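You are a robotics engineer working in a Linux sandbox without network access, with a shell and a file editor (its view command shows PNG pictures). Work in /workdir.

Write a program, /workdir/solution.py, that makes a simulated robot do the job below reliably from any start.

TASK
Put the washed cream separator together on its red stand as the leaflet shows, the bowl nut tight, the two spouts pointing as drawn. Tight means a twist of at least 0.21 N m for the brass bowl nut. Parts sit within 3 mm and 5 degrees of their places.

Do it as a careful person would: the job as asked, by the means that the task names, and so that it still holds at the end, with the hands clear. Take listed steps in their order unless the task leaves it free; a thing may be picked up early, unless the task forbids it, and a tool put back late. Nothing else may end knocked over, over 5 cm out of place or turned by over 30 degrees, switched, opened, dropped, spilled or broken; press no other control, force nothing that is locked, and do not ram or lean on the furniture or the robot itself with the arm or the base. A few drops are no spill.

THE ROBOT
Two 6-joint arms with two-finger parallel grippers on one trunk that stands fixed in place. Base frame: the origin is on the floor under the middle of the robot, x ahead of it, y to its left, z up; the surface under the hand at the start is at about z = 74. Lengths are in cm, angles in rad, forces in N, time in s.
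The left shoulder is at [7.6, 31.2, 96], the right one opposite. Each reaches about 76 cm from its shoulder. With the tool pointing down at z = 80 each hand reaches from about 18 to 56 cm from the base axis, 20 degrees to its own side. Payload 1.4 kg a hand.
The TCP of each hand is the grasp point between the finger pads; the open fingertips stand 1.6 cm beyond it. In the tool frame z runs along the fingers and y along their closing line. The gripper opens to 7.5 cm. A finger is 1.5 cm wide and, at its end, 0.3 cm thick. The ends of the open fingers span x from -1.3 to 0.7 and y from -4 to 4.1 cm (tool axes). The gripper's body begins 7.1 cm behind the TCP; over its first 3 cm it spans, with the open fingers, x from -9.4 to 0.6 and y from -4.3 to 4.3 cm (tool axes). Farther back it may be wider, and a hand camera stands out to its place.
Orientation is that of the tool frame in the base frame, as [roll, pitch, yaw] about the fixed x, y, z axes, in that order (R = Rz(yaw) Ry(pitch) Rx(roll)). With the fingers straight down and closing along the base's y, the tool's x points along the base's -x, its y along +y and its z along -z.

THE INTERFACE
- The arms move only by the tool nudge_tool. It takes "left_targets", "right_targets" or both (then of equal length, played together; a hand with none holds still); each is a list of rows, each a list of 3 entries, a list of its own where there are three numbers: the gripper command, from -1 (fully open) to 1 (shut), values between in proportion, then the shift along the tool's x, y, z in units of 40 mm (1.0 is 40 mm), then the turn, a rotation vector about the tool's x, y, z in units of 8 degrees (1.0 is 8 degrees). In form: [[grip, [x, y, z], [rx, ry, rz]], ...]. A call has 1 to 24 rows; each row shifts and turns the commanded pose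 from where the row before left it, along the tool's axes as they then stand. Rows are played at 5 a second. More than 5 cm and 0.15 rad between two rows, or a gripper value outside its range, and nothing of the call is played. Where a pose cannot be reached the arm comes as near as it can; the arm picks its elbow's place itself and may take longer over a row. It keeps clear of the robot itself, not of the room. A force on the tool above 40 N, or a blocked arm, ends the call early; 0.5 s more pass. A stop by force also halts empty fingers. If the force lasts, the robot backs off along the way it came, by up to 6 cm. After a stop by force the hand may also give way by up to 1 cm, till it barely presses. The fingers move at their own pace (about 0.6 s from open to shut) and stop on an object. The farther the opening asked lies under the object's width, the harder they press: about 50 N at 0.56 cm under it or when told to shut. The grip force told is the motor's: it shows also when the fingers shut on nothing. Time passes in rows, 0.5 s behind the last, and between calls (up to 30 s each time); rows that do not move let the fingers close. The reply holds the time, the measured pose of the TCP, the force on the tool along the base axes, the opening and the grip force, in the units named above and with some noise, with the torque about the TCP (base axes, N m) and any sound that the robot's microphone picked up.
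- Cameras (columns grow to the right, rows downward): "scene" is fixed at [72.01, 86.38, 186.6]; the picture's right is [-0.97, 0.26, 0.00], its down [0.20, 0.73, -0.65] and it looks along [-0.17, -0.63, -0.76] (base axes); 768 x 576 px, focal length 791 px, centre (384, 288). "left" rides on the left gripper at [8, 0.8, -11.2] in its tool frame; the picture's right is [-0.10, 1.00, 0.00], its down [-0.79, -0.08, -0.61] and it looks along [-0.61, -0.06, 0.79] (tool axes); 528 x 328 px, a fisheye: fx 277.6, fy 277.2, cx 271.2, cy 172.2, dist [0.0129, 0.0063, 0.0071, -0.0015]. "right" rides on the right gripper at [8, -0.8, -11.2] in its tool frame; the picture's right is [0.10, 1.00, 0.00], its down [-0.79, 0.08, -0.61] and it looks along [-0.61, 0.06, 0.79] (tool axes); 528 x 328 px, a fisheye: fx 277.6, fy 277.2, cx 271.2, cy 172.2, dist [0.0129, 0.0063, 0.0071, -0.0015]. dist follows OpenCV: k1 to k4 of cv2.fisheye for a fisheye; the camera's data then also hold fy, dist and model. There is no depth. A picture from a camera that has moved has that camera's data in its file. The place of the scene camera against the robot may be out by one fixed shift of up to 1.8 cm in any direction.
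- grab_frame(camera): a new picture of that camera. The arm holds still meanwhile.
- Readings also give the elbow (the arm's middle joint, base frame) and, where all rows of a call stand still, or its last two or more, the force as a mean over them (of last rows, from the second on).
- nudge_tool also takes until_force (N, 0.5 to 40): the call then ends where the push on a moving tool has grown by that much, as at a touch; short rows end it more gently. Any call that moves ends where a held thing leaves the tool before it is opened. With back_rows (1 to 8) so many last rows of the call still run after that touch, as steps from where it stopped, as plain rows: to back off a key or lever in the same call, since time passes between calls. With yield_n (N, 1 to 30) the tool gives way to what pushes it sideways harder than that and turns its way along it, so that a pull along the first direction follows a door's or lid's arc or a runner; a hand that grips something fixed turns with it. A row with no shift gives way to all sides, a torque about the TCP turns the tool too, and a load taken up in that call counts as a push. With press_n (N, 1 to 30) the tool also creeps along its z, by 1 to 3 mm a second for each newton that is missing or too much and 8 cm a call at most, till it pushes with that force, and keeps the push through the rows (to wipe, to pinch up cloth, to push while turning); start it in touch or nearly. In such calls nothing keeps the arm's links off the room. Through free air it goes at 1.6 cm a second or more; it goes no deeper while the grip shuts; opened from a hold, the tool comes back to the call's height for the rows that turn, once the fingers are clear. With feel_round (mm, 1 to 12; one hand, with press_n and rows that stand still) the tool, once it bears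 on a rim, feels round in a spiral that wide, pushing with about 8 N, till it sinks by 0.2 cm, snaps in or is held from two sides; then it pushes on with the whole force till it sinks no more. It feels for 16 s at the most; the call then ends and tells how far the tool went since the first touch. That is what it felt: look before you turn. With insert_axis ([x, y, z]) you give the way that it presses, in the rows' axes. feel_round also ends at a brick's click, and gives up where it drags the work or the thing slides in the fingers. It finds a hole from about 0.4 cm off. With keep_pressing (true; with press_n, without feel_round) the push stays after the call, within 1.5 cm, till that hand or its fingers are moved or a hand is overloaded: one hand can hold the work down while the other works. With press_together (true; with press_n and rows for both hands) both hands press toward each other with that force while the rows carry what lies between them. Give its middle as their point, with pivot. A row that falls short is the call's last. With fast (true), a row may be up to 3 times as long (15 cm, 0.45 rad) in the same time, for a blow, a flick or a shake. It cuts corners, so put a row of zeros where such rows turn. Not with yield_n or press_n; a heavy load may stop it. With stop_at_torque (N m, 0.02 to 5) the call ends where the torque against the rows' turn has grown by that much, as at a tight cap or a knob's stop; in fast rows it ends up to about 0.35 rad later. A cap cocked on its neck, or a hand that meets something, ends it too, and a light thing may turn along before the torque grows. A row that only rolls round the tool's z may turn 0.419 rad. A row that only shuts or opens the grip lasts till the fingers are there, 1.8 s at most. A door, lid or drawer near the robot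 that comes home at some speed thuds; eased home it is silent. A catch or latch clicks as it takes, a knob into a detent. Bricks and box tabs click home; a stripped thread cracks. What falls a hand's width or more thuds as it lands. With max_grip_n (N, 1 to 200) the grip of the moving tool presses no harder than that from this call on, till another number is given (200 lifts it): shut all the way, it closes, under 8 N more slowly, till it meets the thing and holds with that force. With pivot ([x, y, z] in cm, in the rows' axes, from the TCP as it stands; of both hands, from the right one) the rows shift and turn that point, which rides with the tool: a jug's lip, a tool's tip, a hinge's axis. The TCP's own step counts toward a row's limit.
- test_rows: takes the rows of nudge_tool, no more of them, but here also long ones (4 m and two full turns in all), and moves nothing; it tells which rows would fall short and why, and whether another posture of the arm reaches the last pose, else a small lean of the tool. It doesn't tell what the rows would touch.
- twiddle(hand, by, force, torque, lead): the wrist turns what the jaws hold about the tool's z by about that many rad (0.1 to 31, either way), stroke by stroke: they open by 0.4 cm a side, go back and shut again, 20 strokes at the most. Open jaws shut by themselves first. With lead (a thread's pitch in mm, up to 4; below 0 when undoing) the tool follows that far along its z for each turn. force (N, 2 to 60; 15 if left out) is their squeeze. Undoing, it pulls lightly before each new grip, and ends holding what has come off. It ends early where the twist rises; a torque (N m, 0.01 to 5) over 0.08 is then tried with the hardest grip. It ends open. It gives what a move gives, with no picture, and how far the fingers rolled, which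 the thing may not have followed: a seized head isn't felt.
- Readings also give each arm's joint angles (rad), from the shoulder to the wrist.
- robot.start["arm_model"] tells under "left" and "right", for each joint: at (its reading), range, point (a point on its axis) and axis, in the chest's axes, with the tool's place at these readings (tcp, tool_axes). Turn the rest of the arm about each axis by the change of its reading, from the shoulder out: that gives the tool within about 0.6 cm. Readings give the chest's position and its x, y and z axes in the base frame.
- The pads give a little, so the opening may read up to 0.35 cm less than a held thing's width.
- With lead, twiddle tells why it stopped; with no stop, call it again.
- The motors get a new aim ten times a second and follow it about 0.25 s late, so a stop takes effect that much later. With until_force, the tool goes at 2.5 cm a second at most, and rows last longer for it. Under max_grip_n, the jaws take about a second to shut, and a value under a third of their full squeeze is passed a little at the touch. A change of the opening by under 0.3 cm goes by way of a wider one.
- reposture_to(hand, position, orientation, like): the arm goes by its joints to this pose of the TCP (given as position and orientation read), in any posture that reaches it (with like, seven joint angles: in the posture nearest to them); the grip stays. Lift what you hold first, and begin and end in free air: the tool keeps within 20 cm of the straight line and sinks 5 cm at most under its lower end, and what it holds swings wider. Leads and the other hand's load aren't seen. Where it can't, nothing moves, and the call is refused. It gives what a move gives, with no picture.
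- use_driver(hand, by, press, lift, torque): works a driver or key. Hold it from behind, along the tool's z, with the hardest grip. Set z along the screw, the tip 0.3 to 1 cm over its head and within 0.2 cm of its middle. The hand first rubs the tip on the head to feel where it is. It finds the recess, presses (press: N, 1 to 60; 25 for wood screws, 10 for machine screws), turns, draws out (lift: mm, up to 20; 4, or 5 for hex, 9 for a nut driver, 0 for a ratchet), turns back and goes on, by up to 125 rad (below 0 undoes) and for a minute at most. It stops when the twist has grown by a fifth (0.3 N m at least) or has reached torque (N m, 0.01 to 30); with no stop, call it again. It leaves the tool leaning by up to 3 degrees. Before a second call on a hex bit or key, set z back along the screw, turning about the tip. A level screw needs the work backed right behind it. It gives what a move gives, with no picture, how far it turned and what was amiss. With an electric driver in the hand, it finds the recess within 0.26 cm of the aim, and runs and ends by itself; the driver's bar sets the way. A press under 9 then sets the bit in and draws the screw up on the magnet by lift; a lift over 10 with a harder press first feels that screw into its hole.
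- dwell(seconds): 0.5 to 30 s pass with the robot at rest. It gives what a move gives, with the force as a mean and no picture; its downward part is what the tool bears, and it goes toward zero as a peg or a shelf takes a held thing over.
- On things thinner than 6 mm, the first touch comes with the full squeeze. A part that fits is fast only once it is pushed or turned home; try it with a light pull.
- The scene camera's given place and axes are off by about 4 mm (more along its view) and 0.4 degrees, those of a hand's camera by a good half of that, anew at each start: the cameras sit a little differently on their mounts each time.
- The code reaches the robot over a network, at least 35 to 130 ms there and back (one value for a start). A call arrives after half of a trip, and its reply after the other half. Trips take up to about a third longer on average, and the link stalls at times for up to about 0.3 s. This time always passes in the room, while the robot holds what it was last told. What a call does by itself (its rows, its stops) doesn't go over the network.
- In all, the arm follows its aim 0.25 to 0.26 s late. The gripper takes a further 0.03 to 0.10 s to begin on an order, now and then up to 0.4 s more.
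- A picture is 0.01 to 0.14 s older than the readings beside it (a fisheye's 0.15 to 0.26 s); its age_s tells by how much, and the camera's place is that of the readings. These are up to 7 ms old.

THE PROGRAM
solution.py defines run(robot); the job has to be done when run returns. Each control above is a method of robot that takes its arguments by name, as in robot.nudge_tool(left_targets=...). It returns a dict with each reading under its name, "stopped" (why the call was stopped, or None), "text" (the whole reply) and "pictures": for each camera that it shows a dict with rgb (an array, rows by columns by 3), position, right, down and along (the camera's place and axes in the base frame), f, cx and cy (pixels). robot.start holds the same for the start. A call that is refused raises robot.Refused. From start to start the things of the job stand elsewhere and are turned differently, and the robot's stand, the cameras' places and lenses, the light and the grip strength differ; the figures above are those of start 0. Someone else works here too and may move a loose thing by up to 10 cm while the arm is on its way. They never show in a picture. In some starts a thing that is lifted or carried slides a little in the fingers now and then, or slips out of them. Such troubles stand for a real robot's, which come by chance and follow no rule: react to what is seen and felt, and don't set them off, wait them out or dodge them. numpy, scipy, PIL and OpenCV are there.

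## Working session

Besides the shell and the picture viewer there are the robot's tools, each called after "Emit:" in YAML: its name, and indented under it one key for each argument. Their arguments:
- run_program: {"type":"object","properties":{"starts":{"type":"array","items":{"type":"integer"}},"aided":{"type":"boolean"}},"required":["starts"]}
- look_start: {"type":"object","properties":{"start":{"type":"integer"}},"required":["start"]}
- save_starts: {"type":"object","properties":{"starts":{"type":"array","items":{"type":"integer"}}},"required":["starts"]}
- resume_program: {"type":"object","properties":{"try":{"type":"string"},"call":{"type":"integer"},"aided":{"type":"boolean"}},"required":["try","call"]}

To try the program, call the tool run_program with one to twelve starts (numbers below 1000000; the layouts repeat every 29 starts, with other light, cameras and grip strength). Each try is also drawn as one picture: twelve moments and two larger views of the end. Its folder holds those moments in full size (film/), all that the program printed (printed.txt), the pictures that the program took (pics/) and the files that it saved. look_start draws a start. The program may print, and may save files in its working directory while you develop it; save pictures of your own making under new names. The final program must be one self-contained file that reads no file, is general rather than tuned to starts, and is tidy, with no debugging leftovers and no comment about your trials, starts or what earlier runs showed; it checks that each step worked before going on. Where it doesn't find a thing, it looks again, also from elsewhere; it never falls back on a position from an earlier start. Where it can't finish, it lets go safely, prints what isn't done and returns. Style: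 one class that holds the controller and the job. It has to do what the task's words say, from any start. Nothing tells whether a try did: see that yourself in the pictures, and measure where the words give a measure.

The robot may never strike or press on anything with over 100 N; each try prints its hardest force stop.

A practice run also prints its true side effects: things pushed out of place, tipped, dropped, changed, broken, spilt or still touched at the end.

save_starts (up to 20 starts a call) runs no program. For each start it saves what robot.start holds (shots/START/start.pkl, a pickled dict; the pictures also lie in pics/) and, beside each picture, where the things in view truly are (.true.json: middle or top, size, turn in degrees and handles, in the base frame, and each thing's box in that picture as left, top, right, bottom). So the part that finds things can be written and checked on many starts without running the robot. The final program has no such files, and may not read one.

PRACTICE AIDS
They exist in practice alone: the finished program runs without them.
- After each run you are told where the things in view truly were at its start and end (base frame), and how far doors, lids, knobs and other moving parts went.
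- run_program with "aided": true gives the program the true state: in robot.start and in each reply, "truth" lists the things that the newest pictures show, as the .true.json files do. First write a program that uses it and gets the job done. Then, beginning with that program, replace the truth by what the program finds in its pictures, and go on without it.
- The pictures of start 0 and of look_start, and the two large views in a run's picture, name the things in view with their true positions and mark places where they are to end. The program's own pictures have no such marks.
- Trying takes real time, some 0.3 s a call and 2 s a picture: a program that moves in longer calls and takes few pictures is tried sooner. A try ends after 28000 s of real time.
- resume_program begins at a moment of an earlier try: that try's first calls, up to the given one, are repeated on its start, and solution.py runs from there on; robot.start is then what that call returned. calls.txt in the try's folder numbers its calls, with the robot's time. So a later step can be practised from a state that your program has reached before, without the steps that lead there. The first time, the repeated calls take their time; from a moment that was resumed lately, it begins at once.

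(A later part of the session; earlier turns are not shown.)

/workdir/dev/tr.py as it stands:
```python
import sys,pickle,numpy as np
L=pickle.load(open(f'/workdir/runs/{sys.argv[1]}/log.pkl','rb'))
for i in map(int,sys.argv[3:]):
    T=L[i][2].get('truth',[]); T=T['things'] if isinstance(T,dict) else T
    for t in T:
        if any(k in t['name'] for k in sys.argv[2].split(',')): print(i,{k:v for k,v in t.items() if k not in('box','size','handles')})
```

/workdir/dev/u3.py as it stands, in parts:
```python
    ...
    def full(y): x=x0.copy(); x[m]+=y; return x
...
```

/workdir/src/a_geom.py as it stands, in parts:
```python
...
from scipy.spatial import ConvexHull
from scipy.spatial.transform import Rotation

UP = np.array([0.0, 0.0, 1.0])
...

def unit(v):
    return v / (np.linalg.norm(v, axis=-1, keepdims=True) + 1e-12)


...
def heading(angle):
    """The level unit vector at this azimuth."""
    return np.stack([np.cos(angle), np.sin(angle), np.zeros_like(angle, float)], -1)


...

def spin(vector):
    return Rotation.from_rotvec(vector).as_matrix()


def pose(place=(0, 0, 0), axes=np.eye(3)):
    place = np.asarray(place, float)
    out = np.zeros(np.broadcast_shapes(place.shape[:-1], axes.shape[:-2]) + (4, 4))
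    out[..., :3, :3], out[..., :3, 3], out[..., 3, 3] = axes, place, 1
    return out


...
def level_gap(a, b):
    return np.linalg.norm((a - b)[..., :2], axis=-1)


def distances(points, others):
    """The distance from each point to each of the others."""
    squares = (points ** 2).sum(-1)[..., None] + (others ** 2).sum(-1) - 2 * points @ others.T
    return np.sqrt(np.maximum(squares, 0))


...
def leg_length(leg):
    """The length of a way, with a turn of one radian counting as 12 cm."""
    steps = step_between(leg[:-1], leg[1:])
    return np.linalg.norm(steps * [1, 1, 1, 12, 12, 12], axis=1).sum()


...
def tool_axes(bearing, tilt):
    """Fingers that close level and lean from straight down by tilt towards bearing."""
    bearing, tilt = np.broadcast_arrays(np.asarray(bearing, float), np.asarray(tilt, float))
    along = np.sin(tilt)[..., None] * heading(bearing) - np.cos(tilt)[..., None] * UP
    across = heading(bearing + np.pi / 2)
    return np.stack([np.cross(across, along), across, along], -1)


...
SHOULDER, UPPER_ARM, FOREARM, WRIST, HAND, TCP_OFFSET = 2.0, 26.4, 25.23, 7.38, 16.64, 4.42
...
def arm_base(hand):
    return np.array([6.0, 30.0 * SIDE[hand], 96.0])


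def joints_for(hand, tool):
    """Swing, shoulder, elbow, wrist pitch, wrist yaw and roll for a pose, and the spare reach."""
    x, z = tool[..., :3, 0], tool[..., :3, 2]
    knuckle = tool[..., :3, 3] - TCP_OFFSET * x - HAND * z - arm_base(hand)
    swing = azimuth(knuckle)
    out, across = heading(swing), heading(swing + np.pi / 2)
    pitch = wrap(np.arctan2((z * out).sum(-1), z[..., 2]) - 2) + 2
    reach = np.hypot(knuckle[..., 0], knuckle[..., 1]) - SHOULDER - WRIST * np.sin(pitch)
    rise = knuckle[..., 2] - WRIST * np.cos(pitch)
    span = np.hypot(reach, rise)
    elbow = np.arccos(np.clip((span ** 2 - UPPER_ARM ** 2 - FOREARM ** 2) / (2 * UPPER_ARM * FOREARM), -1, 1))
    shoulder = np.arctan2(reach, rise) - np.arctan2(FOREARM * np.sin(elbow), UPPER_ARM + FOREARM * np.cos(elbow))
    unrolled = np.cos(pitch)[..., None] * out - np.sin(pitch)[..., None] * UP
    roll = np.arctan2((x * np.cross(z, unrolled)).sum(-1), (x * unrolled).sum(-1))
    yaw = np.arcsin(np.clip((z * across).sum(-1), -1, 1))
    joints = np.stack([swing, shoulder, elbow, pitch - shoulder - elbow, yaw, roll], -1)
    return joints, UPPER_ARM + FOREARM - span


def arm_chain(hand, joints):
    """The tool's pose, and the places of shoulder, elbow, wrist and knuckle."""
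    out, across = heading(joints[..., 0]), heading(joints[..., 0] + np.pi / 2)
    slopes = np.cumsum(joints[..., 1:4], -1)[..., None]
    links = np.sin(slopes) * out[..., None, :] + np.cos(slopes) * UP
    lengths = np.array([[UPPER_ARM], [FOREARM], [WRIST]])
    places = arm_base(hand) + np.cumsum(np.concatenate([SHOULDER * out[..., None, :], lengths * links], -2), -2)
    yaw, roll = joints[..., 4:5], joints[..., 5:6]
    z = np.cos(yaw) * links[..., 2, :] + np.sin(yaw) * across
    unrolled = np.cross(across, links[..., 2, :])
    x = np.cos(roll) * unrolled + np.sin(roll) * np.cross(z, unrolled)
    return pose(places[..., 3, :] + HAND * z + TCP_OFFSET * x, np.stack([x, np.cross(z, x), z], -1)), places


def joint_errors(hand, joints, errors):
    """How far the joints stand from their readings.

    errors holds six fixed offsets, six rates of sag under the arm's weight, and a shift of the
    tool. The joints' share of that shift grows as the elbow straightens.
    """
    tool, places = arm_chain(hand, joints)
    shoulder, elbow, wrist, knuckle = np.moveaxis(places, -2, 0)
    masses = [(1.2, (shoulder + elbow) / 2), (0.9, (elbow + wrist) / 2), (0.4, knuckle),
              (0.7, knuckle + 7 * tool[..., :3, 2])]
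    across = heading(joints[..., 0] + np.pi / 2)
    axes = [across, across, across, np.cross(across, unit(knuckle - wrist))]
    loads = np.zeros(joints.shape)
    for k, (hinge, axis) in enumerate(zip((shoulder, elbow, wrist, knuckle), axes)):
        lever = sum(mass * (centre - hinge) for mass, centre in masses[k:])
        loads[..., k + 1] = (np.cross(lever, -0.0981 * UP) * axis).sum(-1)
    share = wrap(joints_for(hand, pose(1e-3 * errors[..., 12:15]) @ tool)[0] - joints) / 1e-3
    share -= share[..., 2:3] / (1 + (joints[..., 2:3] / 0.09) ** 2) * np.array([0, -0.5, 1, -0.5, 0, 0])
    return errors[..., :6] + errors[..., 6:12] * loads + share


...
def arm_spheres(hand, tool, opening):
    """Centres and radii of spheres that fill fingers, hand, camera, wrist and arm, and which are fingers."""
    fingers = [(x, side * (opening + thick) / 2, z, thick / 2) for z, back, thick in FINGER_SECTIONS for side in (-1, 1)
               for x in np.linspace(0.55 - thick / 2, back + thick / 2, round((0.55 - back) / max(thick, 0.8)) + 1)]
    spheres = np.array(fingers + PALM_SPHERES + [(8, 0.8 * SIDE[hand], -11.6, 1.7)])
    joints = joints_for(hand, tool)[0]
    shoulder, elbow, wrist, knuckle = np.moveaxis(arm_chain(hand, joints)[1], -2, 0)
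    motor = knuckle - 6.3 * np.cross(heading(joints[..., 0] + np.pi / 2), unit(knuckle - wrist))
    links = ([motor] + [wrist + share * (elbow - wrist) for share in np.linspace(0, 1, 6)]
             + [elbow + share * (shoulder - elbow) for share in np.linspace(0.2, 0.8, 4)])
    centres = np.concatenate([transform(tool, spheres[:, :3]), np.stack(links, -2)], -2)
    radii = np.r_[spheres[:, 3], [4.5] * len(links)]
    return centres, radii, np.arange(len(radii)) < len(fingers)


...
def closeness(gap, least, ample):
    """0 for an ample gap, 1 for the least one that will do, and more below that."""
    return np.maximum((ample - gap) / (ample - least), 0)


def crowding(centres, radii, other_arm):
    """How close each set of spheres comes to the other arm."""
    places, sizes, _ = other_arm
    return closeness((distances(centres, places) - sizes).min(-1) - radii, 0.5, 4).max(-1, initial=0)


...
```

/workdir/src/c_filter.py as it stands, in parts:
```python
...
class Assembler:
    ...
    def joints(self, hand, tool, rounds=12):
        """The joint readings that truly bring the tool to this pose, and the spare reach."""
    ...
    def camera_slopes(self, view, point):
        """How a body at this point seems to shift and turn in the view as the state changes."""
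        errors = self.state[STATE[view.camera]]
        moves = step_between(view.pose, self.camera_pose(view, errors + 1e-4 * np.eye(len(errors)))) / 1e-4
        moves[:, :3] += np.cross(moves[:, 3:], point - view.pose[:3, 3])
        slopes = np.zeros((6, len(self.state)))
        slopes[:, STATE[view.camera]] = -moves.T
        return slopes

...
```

```bash
cd /workdir; awk '/STEP chamber/{f=1} /STEP plug/{f=0} f' runs/026_start21/trace.txt | grep -v route | cut -c1-180 | grep -vE " pick | shut " ; python dev/tr.py 026_start21 chamber,float 834 868 876 878 880 909| cut -c1-150
```

```text
STEP chamber t 2502
PLAN chamber right cost 0.07 tilt 45 askew 21 floor 1.7 (-0.6 5.6 3.2) 1.0s
809   r travel (61.7 -5.2 81.0) miss (0.21 -0.19 -0.42) (-0.5 -1.5 -0.4) F(-1 -1 1) Tz0.04/0.03 w2.03 g0.1 
810 LOOK right ok 3 lost [] True 0.64 chamber(65.80 -9.17 73.95) TRUE(-0.70 0.67 0.05) tilt0
813   r settle (61.7 -5.2 77.1) miss (-0.17 -0.06 -0.08) (-0.1 0.4 0.1) F(-6 -2 2) Tz-0.04/0.0 w2.03 g0.0 
814   r settle (61.7 -5.2 77.1) miss (0.05 0.07 0.18) (-0.0 0.0 0.2) F(1 -1 0) Tz0.0/0.01 w2.03 g0.1 
817 LOOK right ok 3 lost [] True 0.64 chamber(65.41 -9.48 76.12) lean0.5 TRUE(-0.91 0.68 -0.12) tilt0
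818 LOOK scene ok 8 lost [] True 0.55 chamber(65.34 -9.49 76.09) lean0.4 TRUE(-0.84 0.69 -0.09) tilt1
819   r travel (48.9 10.4 96.0) miss (-0.18 0.33 -0.75) (-0.8 -1.4 -0.6) F(-5 -4 -2) Tz0.03/0.03 w0.29 g50.7 
820 LOOK right ok 5 lost [] True 0.64 chamber(53.86 7.44 93.73) lean1.9 TRUE(-0.66 0.36 -0.33) tilt2
821 LOOK scene ok 7 lost [] True 0.62 chamber(53.84 7.43 93.74) lean1.8 TRUE(-0.64 0.37 -0.34) tilt2
822   r lower (49.0 10.3 94.5) miss (0.20 -0.04 0.29) (0.4 -0.6 -0.1) F(-2 -2 -2) Tz0.05/-0.01 w0.29 g51.2 
823 LOOK right ok 4 lost [] True 0.62 chamber(53.47 7.41 91.19) lean1.1 TRUE(-0.57 0.49 -0.19) tilt1
824 LOOK scene ok 7 lost [] True 0.61 chamber(53.49 7.43 91.18) lean0.9 TRUE(-0.59 0.47 -0.18) tilt1
825   r settle (49.0 10.3 94.3) miss (0.12 0.10 0.26) (0.2 -0.4 0.2) F(5 4 1) Tz0.03/-0.03 w0.29 g51.2 
826   r settle (49.0 10.3 94.3) miss (-0.13 -0.14 -0.33) (-0.3 0.3 0.3) F(-7 -6 -3) Tz-0.01/0.04 w0.29 g50.5 
827   r settle (49.0 10.3 94.3) miss (-0.06 0.07 0.03) (-0.1 -0.1 0.0) F(-3 -2 -1) Tz-0.06/0.0 w0.29 g51.7 
828   r settle (49.0 10.3 94.3) miss (-0.09 -0.08 -0.24) (-0.2 0.1 -0.1) F(1 1 0) Tz-0.03/-0.01 w0.29 g51.3 
829   r lower (49.0 10.3 93.7) miss (0.09 0.02 0.24) (0.2 0.1 -0.0) F(6 4 1) Tz-0.04/0.0 w0.29 g51.1 
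830   r lower (49.0 10.3 93.3) miss (0.06 0.02 -0.12) (0.2 0.1 -0.0) F(3 2 2) Tz0.0/0.0 w0.29 g50.9 
831 LOOK right ok 4 lost [] True 0.69 chamber(53.74 7.51 90.53) lean0.2 TRUE(-0.74 0.49 -0.13) tilt0
832 LOOK scene ok 7 lost [] True 0.62 chamber(53.73 7.51 90.52) lean0.2 TRUE(-0.73 0.49 -0.12) tilt0
LOWER chamber True (0, 0)
833   r open F(-1 -1 -0) Tz0.01/-0.04 w2.02 g0.0 
834 LOOK right ok 4 lost [] True 0.68 chamber(53.75 7.49 90.49) TRUE(-0.75 0.51 -0.09) tilt0
835 LOOK scene ok 7 lost [] True 0.63 chamber(53.76 7.50 90.49) TRUE(-0.76 0.50 -0.09) tilt0
MISFIT chamber 0.33 (-0.00 0.03 0.10) lean (0.4 0.4) chamber(53.75 7.50 90.49) TRUE(-0.75 0.50 -0.09) tilt0
836   r withdraw (48.9 10.3 97.0) miss (-0.25 -0.18 -0.20) (-0.5 0.6 -0.0) F(-5 -4 -1) Tz0.0/-0.01 w2.02 g0.1 
CK 14 836
STEP float t 2583
PLAN float left cost 12.46 tilt 45 askew -68 floor 0.8 (-0.8 -0.0 2.3) 0.7s
837 LOOK scene ok 7 lost [] True 0.60 chamber(53.75 7.50 90.49) TRUE(-0.75 0.50 -0.09) tilt0
RELAY float 10 cost 4.7 (32 -3 74) 12s
839   r travel (17.0 -53.6 100.0) miss (-0.57 0.36 -0.66) (-0.5 -1.3 -0.7) F(-1 2 -1) Tz0.06/0.04 w7.43 g0.1 
841   l travel (59.7 19.1 79.6) miss (0.23 -0.48 -0.18) (-0.2 -0.2 -1.2) F(-5 -0 1) Tz0.05/0.03 w6.58 g0.0 
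842 LOOK left ok 3 lost [] True 0.65 float(60.19 18.93 73.92) TRUE(-0.79 0.47 0.08) tilt0
847 LOOK left ok 3 lost [] True 0.53 float(60.13 18.91 75.85) lean0.8 TRUE(-0.83 0.49 0.05) tilt0
849   l travel (31.7 -2.7 79.6) miss (0.03 0.00 0.10) (-0.3 -0.3 -0.7) F(-1 0 2) Tz-0.03/0.05 w5.06 g14.1 
850 LOOK left ok 3 lost [] True 0.53 float(32.01 -2.85 76.87) lean0.5 TRUE(-0.61 0.35 0.03) tilt1
851   l lower (31.7 -2.7 78.1) miss (-0.13 0.18 -0.04) (-0.1 -0.1 -0.3) F(-0 2 2) Tz0.04/-0.02 w5.06 g13.8 
852 LOOK left ok 3 lost [] True 0.55 float(32.09 -3.05 75.59) lean0.6 TRUE(-0.49 0.25 0.01) tilt1
853   l settle (31.8 -2.8 77.9) miss (-0.00 -0.05 0.04) (0.0 -0.2 -0.1) F(1 0 1) Tz0.01/0.03 w5.06 g13.7 
854   l lower (31.8 -2.8 76.9) miss (0.14 0.00 0.11) (0.2 0.4 0.2) F(2 -1 0) Tz-0.04/0.05 w5.06 g14.0 
855   l lower (31.8 -2.8 76.5) miss (-0.15 0.07 -0.05) (0.0 0.2 -0.1) F(-2 2 0) Tz0.05/0.03 w5.06 g13.7 
856 LOOK left ok 3 lost [] True 0.56 float(32.20 -3.13 74.03) lean0.2 TRUE(-0.60 0.23 0.07) tilt0
LOWER float True (0, 0)
857   l open F(1 -1 1) Tz0.01/0.01 w6.57 g0.0 
858   l withdraw (31.9 -2.9 79.2) miss (-0.12 -0.05 0.14) (0.0 0.0 -0.1) F(0 -0 -3) Tz0.0/0.03 w6.57 g0.1 
PLAN float left cost 0.03 tilt 35 askew 2 floor 0.8 (-0.7 -0.0 2.4) 0.8s
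859   l travel (31.6 -2.5 79.6) miss (-0.15 0.02 0.37) (-0.5 -0.3 -0.5) F(2 -2 -2) Tz-0.04/0.01 w6.57 g0.1 
860 LOOK left ok 5 lost [] True 0.60 float(32.10 -3.14 73.94) TRUE(-0.50 0.24 0.06) tilt0
862   l settle (31.6 -2.6 77.9) miss (-0.06 0.02 0.01) (-0.0 0.1 -0.3) F(-0 -0 2) Tz0.03/0.03 w6.57 g0.0 
864   l settle (31.6 -2.6 76.4) miss (0.07 0.03 -0.05) (0.1 0.0 0.1) F(-1 2 2) Tz0.03/0.03 w6.57 g0.1 
867 LOOK left ok 4 lost [] True 0.44 float(32.05 -3.23 76.15) lean1.7 TRUE(-0.65 0.33 0.05) tilt0
868   l travel (53.1 7.8 98.6) miss (-0.06 -0.06 0.18) (-0.2 -0.1 -0.7) F(-6 3 -2) Tz-0.04/0.05 w5.06 g11.9 
869 LOOK left ok 4 lost [] True 0.46 float(53.39 7.50 95.98) lean0.9 TRUE(-0.49 0.20 -0.18) tilt2
870   l lower (53.2 7.8 97.0) miss (0.02 -0.09 0.13) (-0.4 -0.5 -0.5) F(5 -2 1) Tz0.04/0.0 w5.06 g12.2 
871 LOOK left ok 4 lost [] True 0.44 float(53.59 7.71 94.32) lean0.7 TRUE(-0.39 0.29 -0.22) tilt2
872   l settle (53.3 7.8 96.8) miss (0.03 0.03 0.02) (0.2 0.2 -0.4) F(5 -2 1) Tz0.02/-0.01 w5.06 g12.0 
873   l lower (53.3 7.8 95.1) miss (0.04 -0.06 -0.25) (0.1 0.1 0.5) F(-4 2 -1) Tz0.05/0.06 w5.06 g12.2 
874   l settle (53.3 7.8 94.9) miss (0.06 -0.05 -0.06) (0.1 0.1 0.5) F(-4 1 -0) Tz0.02/0.06 w5.06 g12.1 
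875   l settle (53.3 7.8 94.9) miss (-0.03 0.03 0.03) (-0.2 0.2 0.2) F(-5 2 -2) Tz-0.02/0.04 w5.06 g12.2 
876   l lower (53.3 7.8 94.3) miss (-0.04 0.02 -0.06) (0.1 0.3 0.0) F(2 -1 1) Tz0.01/0.0 w5.06 g12.2 
877   l lower (53.3 7.8 93.9) miss (-0.05 -0.02 -0.05) (-0.1 -0.1 -0.2) F(-0 1 1) Tz-0.03/0.0 w5.06 g12.3 
878 LOOK left ok 5 lost [] True 0.67 float(53.80 7.65 91.47) lean1.6 TRUE(-0.50 0.35 -0.07) tilt0
LOWER float True (0, 0)
879   l open F(2 -2 2) Tz-0.04/0.03 w6.59 g0.1 
880 LOOK left ok 5 lost [] True 0.68 float(53.93 7.55 91.38) TRUE(-0.53 0.35 0.02) tilt0
MISFIT float 0.78 (0.25 -0.03 -0.01) lean (2.3) float(53.93 7.55 91.38) TRUE(-0.53 0.35 0.02) tilt0
881   l withdraw (53.3 7.8 97.1) miss (-0.06 -0.02 0.10) (0.1 -0.0 -0.1) F(-3 1 -2) Tz-0.02/0.04 w6.59 g0.0 
CK 15 881
STEP tank t 2731
PLAN tank right cost 0.06 tilt 51 askew -5 floor 6.2 (-0.4 8.3 7.6) 0.7s
882   l travel (17.0 53.6 100.0) miss (0.36 0.51 0.16) (-0.3 0.4 -1.1) F(-1 -2 -2) Tz0.06/0.0 w7.48 g0.1 
884   r travel (58.8 -17.1 86.0) miss (0.09 0.25 -0.01) (-0.6 -1.6 -0.0) F(-5 -1 0) Tz-0.05/0.02 w2.19 g0.0 
885 LOOK right ok 1 lost [] True 0.57 tank(59.26 -25.39 74.06) TRUE(-0.46 0.59 -0.06) tilt0
887   r settle (58.8 -17.1 84.4) miss (-0.02 -0.02 0.04) (0.1 0.0 -0.2) F(3 1 0) Tz-0.03/0.07 w2.19 g0.1 
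889   r settle (58.8 -17.1 81.7) miss (-0.14 -0.03 -0.07) (0.0 -0.0 0.1) F(-4 -2 2) Tz0.02/0.02 w2.19 g0.1 
890   r settle (58.8 -17.1 81.7) miss (0.20 0.18 0.28) (0.1 -0.3 0.1) F(3 2 -1) Tz-0.01/0.04 w2.19 g0.0 
893 LOOK right ok 1 lost [] True 0.38 tank(58.72 -25.56 75.73) lean1.9 TRUE(-0.72 0.76 0.07) tilt2
894 LOOK scene ok 7 lost [] True 0.52 tank(58.61 -25.60 75.81) lean0.9 TRUE(-0.61 0.80 -0.01) tilt2
895   r travel (46.3 11.4 103.6) miss (0.08 0.50 -0.34) (-0.5 -3.0 0.2) F(-6 -6 -5) Tz-0.02/0.01 w0.37 g51.0 
896 LOOK right ok 1 lost [] True 0.60 tank(53.12 7.00 95.97) lean3.6 TRUE(-0.52 0.50 -0.07) tilt2
897 LOOK scene ok 6 lost [] True 0.49 tank(53.18 6.94 96.13) lean2.9 TRUE(-0.58 0.56 -0.23) tilt2
898   r lower (46.4 11.4 102.1) miss (0.20 0.09 0.39) (0.4 -0.9 -0.4) F(5 5 -0) Tz0.0/0.01 w0.41 g51.1 
899 LOOK right ok 1 lost [] True 0.61 tank(53.25 7.54 93.96) lean1.9 TRUE(-0.45 0.46 -0.16) tilt2
900 LOOK scene ok 6 lost [] True 0.59 tank(53.39 7.58 94.06) lean0.9 TRUE(-0.59 0.42 -0.26) tilt2
901   r settle (46.5 11.4 101.9) miss (0.07 0.04 0.09) (0.3 0.1 0.1) F(-0 -1 -3) Tz0.0/0.06 w0.37 g51.0 
902   r settle (46.5 11.4 101.9) miss (-0.04 0.10 -0.04) (-0.0 0.1 0.0) F(-1 -2 -4) Tz-0.06/0.0 w0.37 g51.3 
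903   r settle (46.5 11.4 101.9) miss (-0.08 0.05 -0.15) (-0.1 0.1 -0.0) F(-3 -4 -3) Tz-0.01/-0.02 w0.37 g51.3 
904   r settle (46.5 11.4 101.9) miss (-0.04 -0.03 -0.01) (-0.1 0.2 -0.0) F(3 2 0) Tz-0.01/0.02 w0.37 g50.9 
905   r lower (46.5 11.4 101.4) miss (0.04 -0.07 -0.10) (0.0 0.1 0.0) F(1 2 -1) Tz0.07/0.03 w0.37 g51.8 
906   r lower (46.5 11.4 101.0) miss (-0.07 -0.05 -0.07) (-0.1 0.3 0.1) F(4 4 4) Tz-0.05/0.01 w0.37 g51.1 
907 LOOK right ok 1 lost [] True 0.61 tank(53.83 7.65 93.55) lean0.6 TRUE(-0.63 0.45 -0.45) tilt3
908 LOOK scene ok 6 lost [] True 0.58 tank(53.90 7.68 93.62) lean0.8 TRUE(-0.70 0.42 -0.52) tilt3
LOWER tank True (0, 0)
909   r open F(4 4 2) Tz0.03/0.03 w2.2 g0.1 
910 LOOK right ok 1 lost [] True 0.63 tank(53.92 7.69 93.72) TRUE(-0.72 0.51 -0.32) tilt0
911 LOOK scene ok 6 lost [] True 0.58 tank(53.91 7.77 93.62) TRUE(-0.71 0.43 -0.22) tilt0
MISFIT tank 0.95 (0.21 0.18 0.21) lean (0.2 0.4) tank(53.91 7.79 93.61) TRUE(-0.71 0.41 -0.21) tilt0
912   r withdraw (46.8 11.7 104.8) miss (-0.31 -0.10 -0.45) (-0.7 0.7 0.1) F(-5 -5 -3) Tz-0.03/0.02 w2.2 g0.0 
CK 16 912
834 {'name': 'blue float chamber', 'centre': [53.0, 8.0, 92.2], 'yaw': 12.0, 'tilt': 0, 'foot_top_z': [90.4, 94.0]}
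834 {'name': 'orange float', 'centre': [59.4, 19.4, 75.0], 'yaw': 165.0, 'tilt': 0, 'foot_top_z': [74.0, 76.0]}
868 {'name': 'blue float chamber', 'centre': [53.0, 8.0, 92.2], 'yaw': 13.0, 'tilt': 0, 'foot_top_z': [90.4, 94.0]}
868 {'name': 'orange float', 'centre': [52.9, 7.7, 96.9], 'yaw': 162.0, 'tilt': 2, 'foot_top_z': [95.8, 98.0]}
876 {'name': 'blue float chamber', 'centre': [53.2, 8.0, 92.2], 'yaw': 13.0, 'tilt': 0, 'foot_top_z': [90.4, 94.0]}
876 {'name': 'orange float', 'centre': [53.3, 8.0, 92.8], 'yaw': 161.0, 'tilt': 0, 'foot_top_z': [91.8, 93.8]}
878 {'name': 'blue float chamber', 'centre': [53.2, 8.0, 92.2], 'yaw': 13.0, 'tilt': 0, 'foot_top_z': [90.4, 94.0]}
878 {'name': 'orange float', 'centre': [53.3, 8.0, 92.5], 'yaw': 161.0, 'tilt': 0, 'foot_top_z': [91.4, 93.5]}
880 {'name': 'blue float chamber', 'centre': [53.2, 8.0, 92.2], 'yaw': 13.0, 'tilt': 0, 'foot_top_z': [90.4, 94.0]}
880 {'name': 'orange float', 'centre': [53.4, 7.9, 92.4], 'yaw': 162.0, 'tilt': 0, 'foot_top_z': [91.4, 93.4]}
909 {'name': 'blue float chamber', 'centre': [53.2, 8.1, 92.2], 'yaw': 13.0, 'tilt': 0, 'foot_top_z': [90.4, 94.0]}
909 {'name': 'orange float', 'centre': [53.4, 8.1, 92.4], 'yaw': 162.0, 'tilt': 0, 'foot_top_z': [91.4, 93.4]}
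```

```bash
cd /workdir; python - <<'E'
import re
def sub(f,a,b,n=1):
    s=open(f).read(); assert s.count(a)>=1,(f,a); 
    if n==1: assert s.count(a)==1,(f,a,s.count(a))
    open(f,'w').write(s.replace(a,b))
A,B,C,D,E_,F,G=['src/'+x for x in('a_geom.py','b_vision.py','c_filter.py','d_find.py','e_plan.py','f_motion.py','g_job.py')]
sub(A,'''def unit(v):
    return v / (np.linalg.norm(v, axis=-1, keepdims=True) + 1e-12)
''','''def vector(*parts):
    """Puts numbers, or arrays of the first one's shape, side by side along a new last axis."""
    out = np.empty(np.shape(parts[0]) + (len(parts),))
    for k, part in enumerate(parts):
        out[..., k] = part
    return out


def dot(a, b):
    return np.einsum("...i,...i", a, b)


def cross(a, b):
    x, y, z, u, v, w = a[..., 0], a[..., 1], a[..., 2], b[..., 0], b[..., 1], b[..., 2]
    return vector(y * w - z * v, z * u - x * w, x * v - y * u)


def norm(v):
    return np.sqrt(dot(v, v))


def unit(v):
    return v / (norm(v)[..., None] + 1e-12)
''')
sub(A,"return np.stack([np.cos(angle), np.sin(angle), np.zeros_like(angle, float)], -1)","return vector(np.cos(angle), np.sin(angle), 0)")
sub(A,"def spin(vector):\n    return Rotation.from_rotvec(vector).as_matrix()","def spin(turn):\n    return Rotation.from_rotvec(turn).as_matrix()")
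sub(A,"return np.linalg.norm((a - b)[..., :2], axis=-1)","return norm((a - b)[..., :2])")
sub(A,'''def distances(points, others):
    """The distance from each point to each of the others."""
    squares = (points ** 2).sum(-1)[..., None] + (others ** 2).sum(-1) - 2 * points @ others.T
    return np.sqrt(np.maximum(squares, 0))
''','''def gap_to_spheres(points, centres, radii):
    """How far each point is from the nearest of these spheres, up to 9 cm."""
    low, high = centres.min(0) - np.max(radii), centres.max(0) + np.max(radii)
    gaps = np.full(points.shape[:-1], 9.0)
    near = norm(points - np.clip(points, low, high)) < 9
    gaps[near] = (cdist(points[near], centres) - radii).min(1, initial=9)
    return gaps
''')
sub(A,"from scipy.spatial.transform import Rotation","from scipy.spatial.distance import cdist\nfrom scipy.spatial.transform import Rotation")
sub(A,"return np.linalg.norm(steps * [1, 1, 1, 12, 12, 12], axis=1).sum()","return norm(steps * [1, 1, 1, 12, 12, 12]).sum()")
sub(A,"return np.stack([np.cross(across, along), across, along], -1)","return vector(cross(across, along), across, along)")
sub(A,"np.arctan2((z * out).sum(-1), z[..., 2])","np.arctan2(dot(z, out), z[..., 2])")
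sub(A,"np.arctan2((x * np.cross(z, unrolled)).sum(-1), (x * unrolled).sum(-1))","np.arctan2(dot(x, cross(z, unrolled)), dot(x, unrolled))")
sub(A,"np.clip((z * across).sum(-1), -1, 1)","np.clip(dot(z, across), -1, 1)")
sub(A,'''    joints = np.stack([swing, shoulder, elbow, pitch - shoulder - elbow, yaw, roll], -1)
    return joints, UPPER_ARM''','''    return vector(swing, shoulder, elbow, pitch - shoulder - elbow, yaw, roll), UPPER_ARM''')
sub(A,'''    slopes = np.cumsum(joints[..., 1:4], -1)[..., None]
    links = np.sin(slopes) * out[..., None, :] + np.cos(slopes) * UP
    lengths = np.array([[UPPER_ARM], [FOREARM], [WRIST]])
    places = arm_base(hand) + np.cumsum(np.concatenate([SHOULDER * out[..., None, :], lengths * links], -2), -2)
    yaw, roll = joints[..., 4:5], joints[..., 5:6]
    z = np.cos(yaw) * links[..., 2, :] + np.sin(yaw) * across
    unrolled = np.cross(across, links[..., 2, :])
    x = np.cos(roll) * unrolled + np.sin(roll) * np.cross(z, unrolled)
    return pose(places[..., 3, :] + HAND * z + TCP_OFFSET * x, np.stack([x, np.cross(z, x), z], -1)), places
''','''    places, slope = [arm_base(hand) + SHOULDER * out], 0
    for k, length in enumerate((UPPER_ARM, FOREARM, WRIST)):
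        slope = slope + joints[..., k + 1, None]
        link = np.sin(slope) * out + np.cos(slope) * UP
        places.append(places[-1] + length * link)
    yaw, roll = joints[..., 4:5], joints[..., 5:6]
    z = np.cos(yaw) * link + np.sin(yaw) * across
    unrolled = cross(across, link)
    x = np.cos(roll) * unrolled + np.sin(roll) * cross(z, unrolled)
    return pose(places[-1] + HAND * z + TCP_OFFSET * x, vector(x, cross(z, x), z)), places
''')
sub(A,'''    tool, places = arm_chain(hand, joints)
    shoulder, elbow, wrist, knuckle = np.moveaxis(places, -2, 0)
''','''    tool, (shoulder, elbow, wrist, knuckle) = arm_chain(hand, joints)
''')
sub(A,"(np.cross(lever, -0.0981 * UP) * axis).sum(-1)","dot(cross(lever, -0.0981 * UP), axis)")
sub(A,"np.moveaxis(arm_chain(hand, joints)[1], -2, 0)","arm_chain(hand, joints)[1]")
sub(A,"closeness((distances(centres, places) - sizes).min(-1) - radii, 0.5, 4)","closeness(gap_to_spheres(centres, places, sizes) - radii, 0.5, 4)")
for f in (A,B,C,D,E_,F,G):
    s=open(f).read().replace('np.cross(','cross(')
    s=re.sub(r'np\.linalg\.norm\(([^\n]*?), axis=-?[12]\)',lambda m:'norm('+m[1]+')' if m[1].count('(')==m[1].count(')') else m[0],s)
    open(f,'w').write(s)
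E
grep -n "np.linalg.norm\|\.sum(-1)\|distances(" src/*.py | cut -c1-190
```

```text
src/b_vision.py:81:    length = np.linalg.norm(eye - points, axis=1, keepdims=True)
src/b_vision.py:157:            count = int(np.linalg.norm(end - start) / 0.15)
src/b_vision.py:305:        view.colours[colour] = np.exp(-0.5 * (beyond ** 2).sum(-1))
src/c_filter.py:263:        lengths = np.linalg.norm(points - eye, axis=1, keepdims=True)
src/c_filter.py:294:            points, directions = turned_outline(thing.shape, eye, 3 * np.linalg.norm(eye) / view.focal[0])
src/c_filter.py:334:        noise = np.diag(np.r_[[0.015 + 0.2 * np.linalg.norm(away) / view.focal[0]] * 3,
src/c_filter.py:437:            kept = np.exp(-np.linalg.norm(moved[:3]) / 25 - np.linalg.norm(moved[3:]) - 0.02)
src/c_filter.py:450:                if np.linalg.norm(self.thing_pose(thing)[:3, 3] - view.pose[:3, 3]) < view.focal[0] / 3.6:
src/c_filter.py:452:            if np.linalg.norm(step_between(before, view.pose)[3:]) < 1.2 * DEG:
src/d_find.py:22:                sharpness = view.focal[0] / np.linalg.norm(place - view.pose[:3, 3])
src/e_plan.py:12:            near = ((points - middle) ** 2).sum(-1) < (np.hypot(shape.radius, shape.height / 2) + 7) ** 2
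src/e_plan.py:17:                gaps = np.minimum(gaps, distances(points, transform(self.thing_pose(thing), axis)).min(-1) - radius)
src/e_plan.py:172:            back = np.clip(np.linalg.norm(out) - 30, 0, back)
src/f_motion.py:44:                parts = int(max(np.linalg.norm(row[:3]) / 4.8, np.linalg.norm(row[3:]) / 0.145)) + 1
src/f_motion.py:59:            miss = np.linalg.norm(self.miss(hand, goal) * [1, 1, 0.5, 4, 4, 2])
src/f_motion.py:96:        if np.linalg.norm(self.miss(hand, goal)[:3]) > 4:
src/g_job.py:22:            if np.linalg.norm(self.miss(hand, grasp(clear + 2))[:3]) < 1.2:
src/g_job.py:81:            if np.linalg.norm(self.miss(hand, goal(target.gates[0] + 2)) * [1, 1, 0.7, 6, 6, 6]) < 1.3:
```

```bash
cd /workdir; ls; wc -l src/*.py dev/*.py; cat src/a_geom.py
```

```text
dev
leaf.py
pics
runs
shots
solution.py
src
start0
tab.py
v
   260 src/a_geom.py
   362 src/b_vision.py
   473 src/c_filter.py
   128 src/d_find.py
   193 src/e_plan.py
    98 src/f_motion.py
   368 src/g_job.py
     9 dev/a1.py
     7 dev/a2.py
     9 dev/a3.py
   159 dev/dv.py
    19 dev/e1.py
    25 dev/e2.py
     9 dev/e3.py
    12 dev/e4.py
   107 dev/exp.py
    17 dev/j1.py
    13 dev/j2.py
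    15 dev/j3.py
    20 dev/j4.py
    10 dev/j5.py
     7 dev/k1.py
     4 dev/k2.py
    21 dev/k3.py
    23 dev/k4.py
     3 dev/k5.py
    35 dev/kin.py
    33 dev/lib.py
     6 dev/mk.py
    17 dev/models0.py
    12 dev/mont.py
     9 dev/nut.py
     8 dev/ov.py
     7 dev/p0.py
     9 dev/p1.py
    28 dev/prof.py
    17 dev/prof2.py
    21 dev/q.py
    31 dev/s1.py
    13 dev/s10.py
    15 dev/s2.py
    17 dev/s3.py
    17 dev/s4.py
    15 dev/s5.py
    43 dev/s6.py
     7 dev/s7.py
    16 dev/s8.py
    23 dev/s9.py
     9 dev/t1.py
    20 dev/t2.py
    13 dev/t3.py
    16 dev/t4.py
    22 dev/t5.py
    39 dev/t6.py
     6 dev/t7.py
    15 dev/t8.py
    39 dev/t9.py
    16 dev/tm.py
     6 dev/tr.py
    25 dev/u1.py
    27 dev/u2.py
    21 dev/u3.py
    19 dev/u4.py
     8 dev/u5.py
    19 dev/u6.py
    23 dev/u7.py
    26 dev/u8.py
    27 dev/u9.py
    62 dev/vis.py
     8 dev/w1.py
    11 dev/w2.py
     6 dev/w3.py
    17 dev/w4.py
     7 dev/w5.py
    17 dev/w6.py
    15 dev/w7.py
    19 dev/w8.py
    24 dev/w9.py
    22 dev/x1.py
    28 dev/x2.py
    55 dev/xbase.py
  3457 total
"""Puts the cream separator together on its red stand.

Every part is a turned shape of known profile. Its outline is fitted to the edges in the
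pictures, and one Kalman filter holds the places of the parts together with the errors of
the arms and cameras. Lengths are in cm, angles in rad; poses are 4 x 4 matrices.
"""
from collections import Counter
from copy import copy
from functools import partial
from itertools import product
from types import SimpleNamespace as Record

import cv2
import numpy as np
from scipy.spatial import ConvexHull
from scipy.spatial.distance import cdist
from scipy.spatial.transform import Rotation

UP = np.array([0.0, 0.0, 1.0])
DEG = np.pi / 180
TABLE = 74.0
HANDS = ("left", "right")
SIDE = {"left": 1, "right": -1}
OTHER = {"left": "right", "right": "left"}
SPOT_GRID = (60, 140)
SPOTS = np.mgrid[20:80, -80:60, TABLE:TABLE + 1].reshape(3, -1).T


# ---------------------------------------------------------------- poses

def vector(*parts):
    """Puts numbers, or arrays of the first one's shape, side by side along a new last axis."""
    out = np.empty(np.shape(parts[0]) + (len(parts),))
    for k, part in enumerate(parts):
        out[..., k] = part
    return out


def dot(a, b):
    return np.einsum("...i,...i", a, b)


def cross(a, b):
    x, y, z, u, v, w = a[..., 0], a[..., 1], a[..., 2], b[..., 0], b[..., 1], b[..., 2]
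    return vector(y * w - z * v, z * u - x * w, x * v - y * u)


def norm(v):
    return np.sqrt(dot(v, v))


def unit(v):
    return v / (norm(v)[..., None] + 1e-12)


def wrap(angle):
    return (angle + np.pi) % (2 * np.pi) - np.pi


def heading(angle):
    """The level unit vector at this azimuth."""
    return vector(np.cos(angle), np.sin(angle), 0)


def azimuth(v):
    return np.arctan2(v[..., 1], v[..., 0])


def spin(turn):
    return Rotation.from_rotvec(turn).as_matrix()


def pose(place=(0, 0, 0), axes=np.eye(3)):
    place = np.asarray(place, float)
    out = np.zeros(np.broadcast_shapes(place.shape[:-1], axes.shape[:-2]) + (4, 4))
    out[..., :3, :3], out[..., :3, 3], out[..., 3, 3] = axes, place, 1
    return out


def inverse(frame):
    return np.linalg.inv(frame)


def transform(frame, points):
    return np.atleast_2d(points) @ np.swapaxes(frame[..., :3, :3], -1, -2) + frame[..., None, :3, 3]


def stepped(frame, step):
    """The pose shifted by step[:3] and turned about its own origin by step[3:]."""
    return pose(frame[..., :3, 3] + step[..., :3], spin(step[..., 3:]) @ frame[..., :3, :3])


def step_between(start, end):
    turn = Rotation.from_matrix(end[..., :3, :3] @ np.swapaxes(start[..., :3, :3], -1, -2))
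    return np.concatenate([end[..., :3, 3] - start[..., :3, 3], turn.as_rotvec()], -1)


def raised(frame, height):
    return pose(height * UP) @ frame


def lean(frame):
    """The angle between a part's axis and the vertical."""
    return np.arccos(np.clip(frame[2, 2], -1, 1))


def turned_about(frame, centre, angle):
    """The pose turned about the vertical through centre."""
    return pose(centre, spin(np.multiply.outer(angle, UP))) @ pose(-centre) @ frame


def level_gap(a, b):
    return norm((a - b)[..., :2])


def gap_to_spheres(points, centres, radii):
    """How far each point is from the nearest of these spheres, up to 9 cm."""
    low, high = centres.min(0) - np.max(radii), centres.max(0) + np.max(radii)
    gaps = np.full(points.shape[:-1], 9.0)
    near = norm(points - np.clip(points, low, high)) < 9
    gaps[near] = (cdist(points[near], centres) - radii).min(1, initial=9)
    return gaps


def line(start, end):
    """Closely spaced poses along the straight way between two poses."""
    return stepped(start, np.linspace(0, 1, 25)[:, None] * step_between(start, end))


def leg_length(leg):
    """The length of a way, with a turn of one radian counting as 12 cm."""
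    steps = step_between(leg[:-1], leg[1:])
    return norm(steps * [1, 1, 1, 12, 12, 12]).sum()


def bearing_of(tool):
    return azimuth(tool[..., :3, 1]) - np.pi / 2


def tool_axes(bearing, tilt):
    """Fingers that close level and lean from straight down by tilt towards bearing."""
    bearing, tilt = np.broadcast_arrays(np.asarray(bearing, float), np.asarray(tilt, float))
    along = np.sin(tilt)[..., None] * heading(bearing) - np.cos(tilt)[..., None] * UP
    across = heading(bearing + np.pi / 2)
    return vector(cross(across, along), across, along)


# ---------------------------------------------------------------- the arms

SHOULDER, UPPER_ARM, FOREARM, WRIST, HAND, TCP_OFFSET = 2.0, 26.4, 25.23, 7.38, 16.64, 4.42
JOINT_LOW = np.array([-2.55, -1.53, 0.0, -1.295, -1.53, -2.059])
JOINT_HIGH = np.array([2.55, 2.05, 2.81, 1.776, 1.53, 2.059])


def arm_base(hand):
    return np.array([6.0, 30.0 * SIDE[hand], 96.0])


def joints_for(hand, tool):
    """Swing, shoulder, elbow, wrist pitch, wrist yaw and roll for a pose, and the spare reach."""
    x, z = tool[..., :3, 0], tool[..., :3, 2]
    knuckle = tool[..., :3, 3] - TCP_OFFSET * x - HAND * z - arm_base(hand)
    swing = azimuth(knuckle)
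    out, across = heading(swing), heading(swing + np.pi / 2)
    pitch = wrap(np.arctan2(dot(z, out), z[..., 2]) - 2) + 2
    reach = np.hypot(knuckle[..., 0], knuckle[..., 1]) - SHOULDER - WRIST * np.sin(pitch)
    rise = knuckle[..., 2] - WRIST * np.cos(pitch)
    span = np.hypot(reach, rise)
    elbow = np.arccos(np.clip((span ** 2 - UPPER_ARM ** 2 - FOREARM ** 2) / (2 * UPPER_ARM * FOREARM), -1, 1))
    shoulder = np.arctan2(reach, rise) - np.arctan2(FOREARM * np.sin(elbow), UPPER_ARM + FOREARM * np.cos(elbow))
    unrolled = np.cos(pitch)[..., None] * out - np.sin(pitch)[..., None] * UP
    roll = np.arctan2(dot(x, cross(z, unrolled)), dot(x, unrolled))
    yaw = np.arcsin(np.clip(dot(z, across), -1, 1))
    return vector(swing, shoulder, elbow, pitch - shoulder - elbow, yaw, roll), UPPER_ARM + FOREARM - span


def arm_chain(hand, joints):
    """The tool's pose, and the places of shoulder, elbow, wrist and knuckle."""
    out, across = heading(joints[..., 0]), heading(joints[..., 0] + np.pi / 2)
    places, slope = [arm_base(hand) + SHOULDER * out], 0
    for k, length in enumerate((UPPER_ARM, FOREARM, WRIST)):
        slope = slope + joints[..., k + 1, None]
        link = np.sin(slope) * out + np.cos(slope) * UP
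        places.append(places[-1] + length * link)
    yaw, roll = joints[..., 4:5], joints[..., 5:6]
    z = np.cos(yaw) * link + np.sin(yaw) * across
    unrolled = cross(across, link)
    x = np.cos(roll) * unrolled + np.sin(roll) * cross(z, unrolled)
    return pose(places[-1] + HAND * z + TCP_OFFSET * x, vector(x, cross(z, x), z)), places


def joint_errors(hand, joints, errors):
    """How far the joints stand from their readings.

    errors holds six fixed offsets, six rates of sag under the arm's weight, and a shift of the
    tool. The joints' share of that shift grows as the elbow straightens.
    """
    tool, (shoulder, elbow, wrist, knuckle) = arm_chain(hand, joints)
    masses = [(1.2, (shoulder + elbow) / 2), (0.9, (elbow + wrist) / 2), (0.4, knuckle),
              (0.7, knuckle + 7 * tool[..., :3, 2])]
    across = heading(joints[..., 0] + np.pi / 2)
    axes = [across, across, across, cross(across, unit(knuckle - wrist))]
    loads = np.zeros(joints.shape)
    for k, (hinge, axis) in enumerate(zip((shoulder, elbow, wrist, knuckle), axes)):
        lever = sum(mass * (centre - hinge) for mass, centre in masses[k:])
        loads[..., k + 1] = dot(cross(lever, -0.0981 * UP), axis)
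    share = wrap(joints_for(hand, pose(1e-3 * errors[..., 12:15]) @ tool)[0] - joints) / 1e-3
    share -= share[..., 2:3] / (1 + (joints[..., 2:3] / 0.09) ** 2) * np.array([0, -0.5, 1, -0.5, 0, 0])
    return errors[..., :6] + errors[..., 6:12] * loads + share


# The finger's cross-sections as (z, x of its back, thickness), and the hand behind it as spheres.
FINGER_SECTIONS = ((1.45, -.5, .3), (.7, -1.2, .4), (-.2, -2, .55), (-1.2, -3, .8), (-2.3, -4, 1.1),
                   (-3.3, -5.1, 1.5), (-4.4, -6.7, 2), (-6, -9.6, 2.7))
PALM_SPHERES = ([(x, y, -7.5, 1.6) for x in (-8, -5.6, -3.2, -.8) for y in (-3, 0, 3)]
                + [(-4.4, 0, z, 3.2) for z in (-10.5, -13.5, -16.6)] + [(-8, 0, -9.6, 1.9)]
                + [(x, 0, -11.6, 1.1) for x in (0, 2, 4, 6)])
PLATFORM = np.array([(-8, -43.5, 60), (17.8, 43.5, 87.5)])


def arm_spheres(hand, tool, opening):
    """Centres and radii of spheres that fill fingers, hand, camera, wrist and arm, and which are fingers."""
    fingers = [(x, side * (opening + thick) / 2, z, thick / 2) for z, back, thick in FINGER_SECTIONS for side in (-1, 1)
               for x in np.linspace(0.55 - thick / 2, back + thick / 2, round((0.55 - back) / max(thick, 0.8)) + 1)]
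    spheres = np.array(fingers + PALM_SPHERES + [(8, 0.8 * SIDE[hand], -11.6, 1.7)])
    joints = joints_for(hand, tool)[0]
    shoulder, elbow, wrist, knuckle = arm_chain(hand, joints)[1]
    motor = knuckle - 6.3 * cross(heading(joints[..., 0] + np.pi / 2), unit(knuckle - wrist))
    links = ([motor] + [wrist + share * (elbow - wrist) for share in np.linspace(0, 1, 6)]
             + [elbow + share * (shoulder - elbow) for share in np.linspace(0.2, 0.8, 4)])
    centres = np.concatenate([transform(tool, spheres[:, :3]), np.stack(links, -2)], -2)
    radii = np.r_[spheres[:, 3], [4.5] * len(links)]
    return centres, radii, np.arange(len(radii)) < len(fingers)


def sweep(hand, start, end):
    """Closely spaced poses along the way between two poses that follows the arm's swing."""
    base, ends = arm_base(hand), np.array([start, end])
    swings = azimuth(ends[:, :3, 3] - base)
    bearings = swings + wrap(bearing_of(ends) - swings)
    shares = np.linspace(0, 1, 25)
    places = transform(pose(axes=spin(-swings[:, None] * UP)), (ends[:, :3, 3] - base)[:, None])[:, 0]
    path = line(*pose(places, spin(-bearings[:, None] * UP) @ ends[:, :3, :3]))
    swung, turned = (spin(np.interp(shares, (0, 1), angles)[:, None] * UP) for angles in (swings, bearings))
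    return pose(base + (swung @ path[:, :3, 3:])[..., 0], turned @ path[:, :3, :3])


def closeness(gap, least, ample):
    """0 for an ample gap, 1 for the least one that will do, and more below that."""
    return np.maximum((ample - gap) / (ample - least), 0)


def crowding(centres, radii, other_arm):
    """How close each set of spheres comes to the other arm."""
    places, sizes, _ = other_arm
    return closeness(gap_to_spheres(centres, places, sizes) - radii, 0.5, 4).max(-1, initial=0)


def penalty(risk):
    return risk ** 2 + 20 * np.maximum(risk - 1, 0)
```

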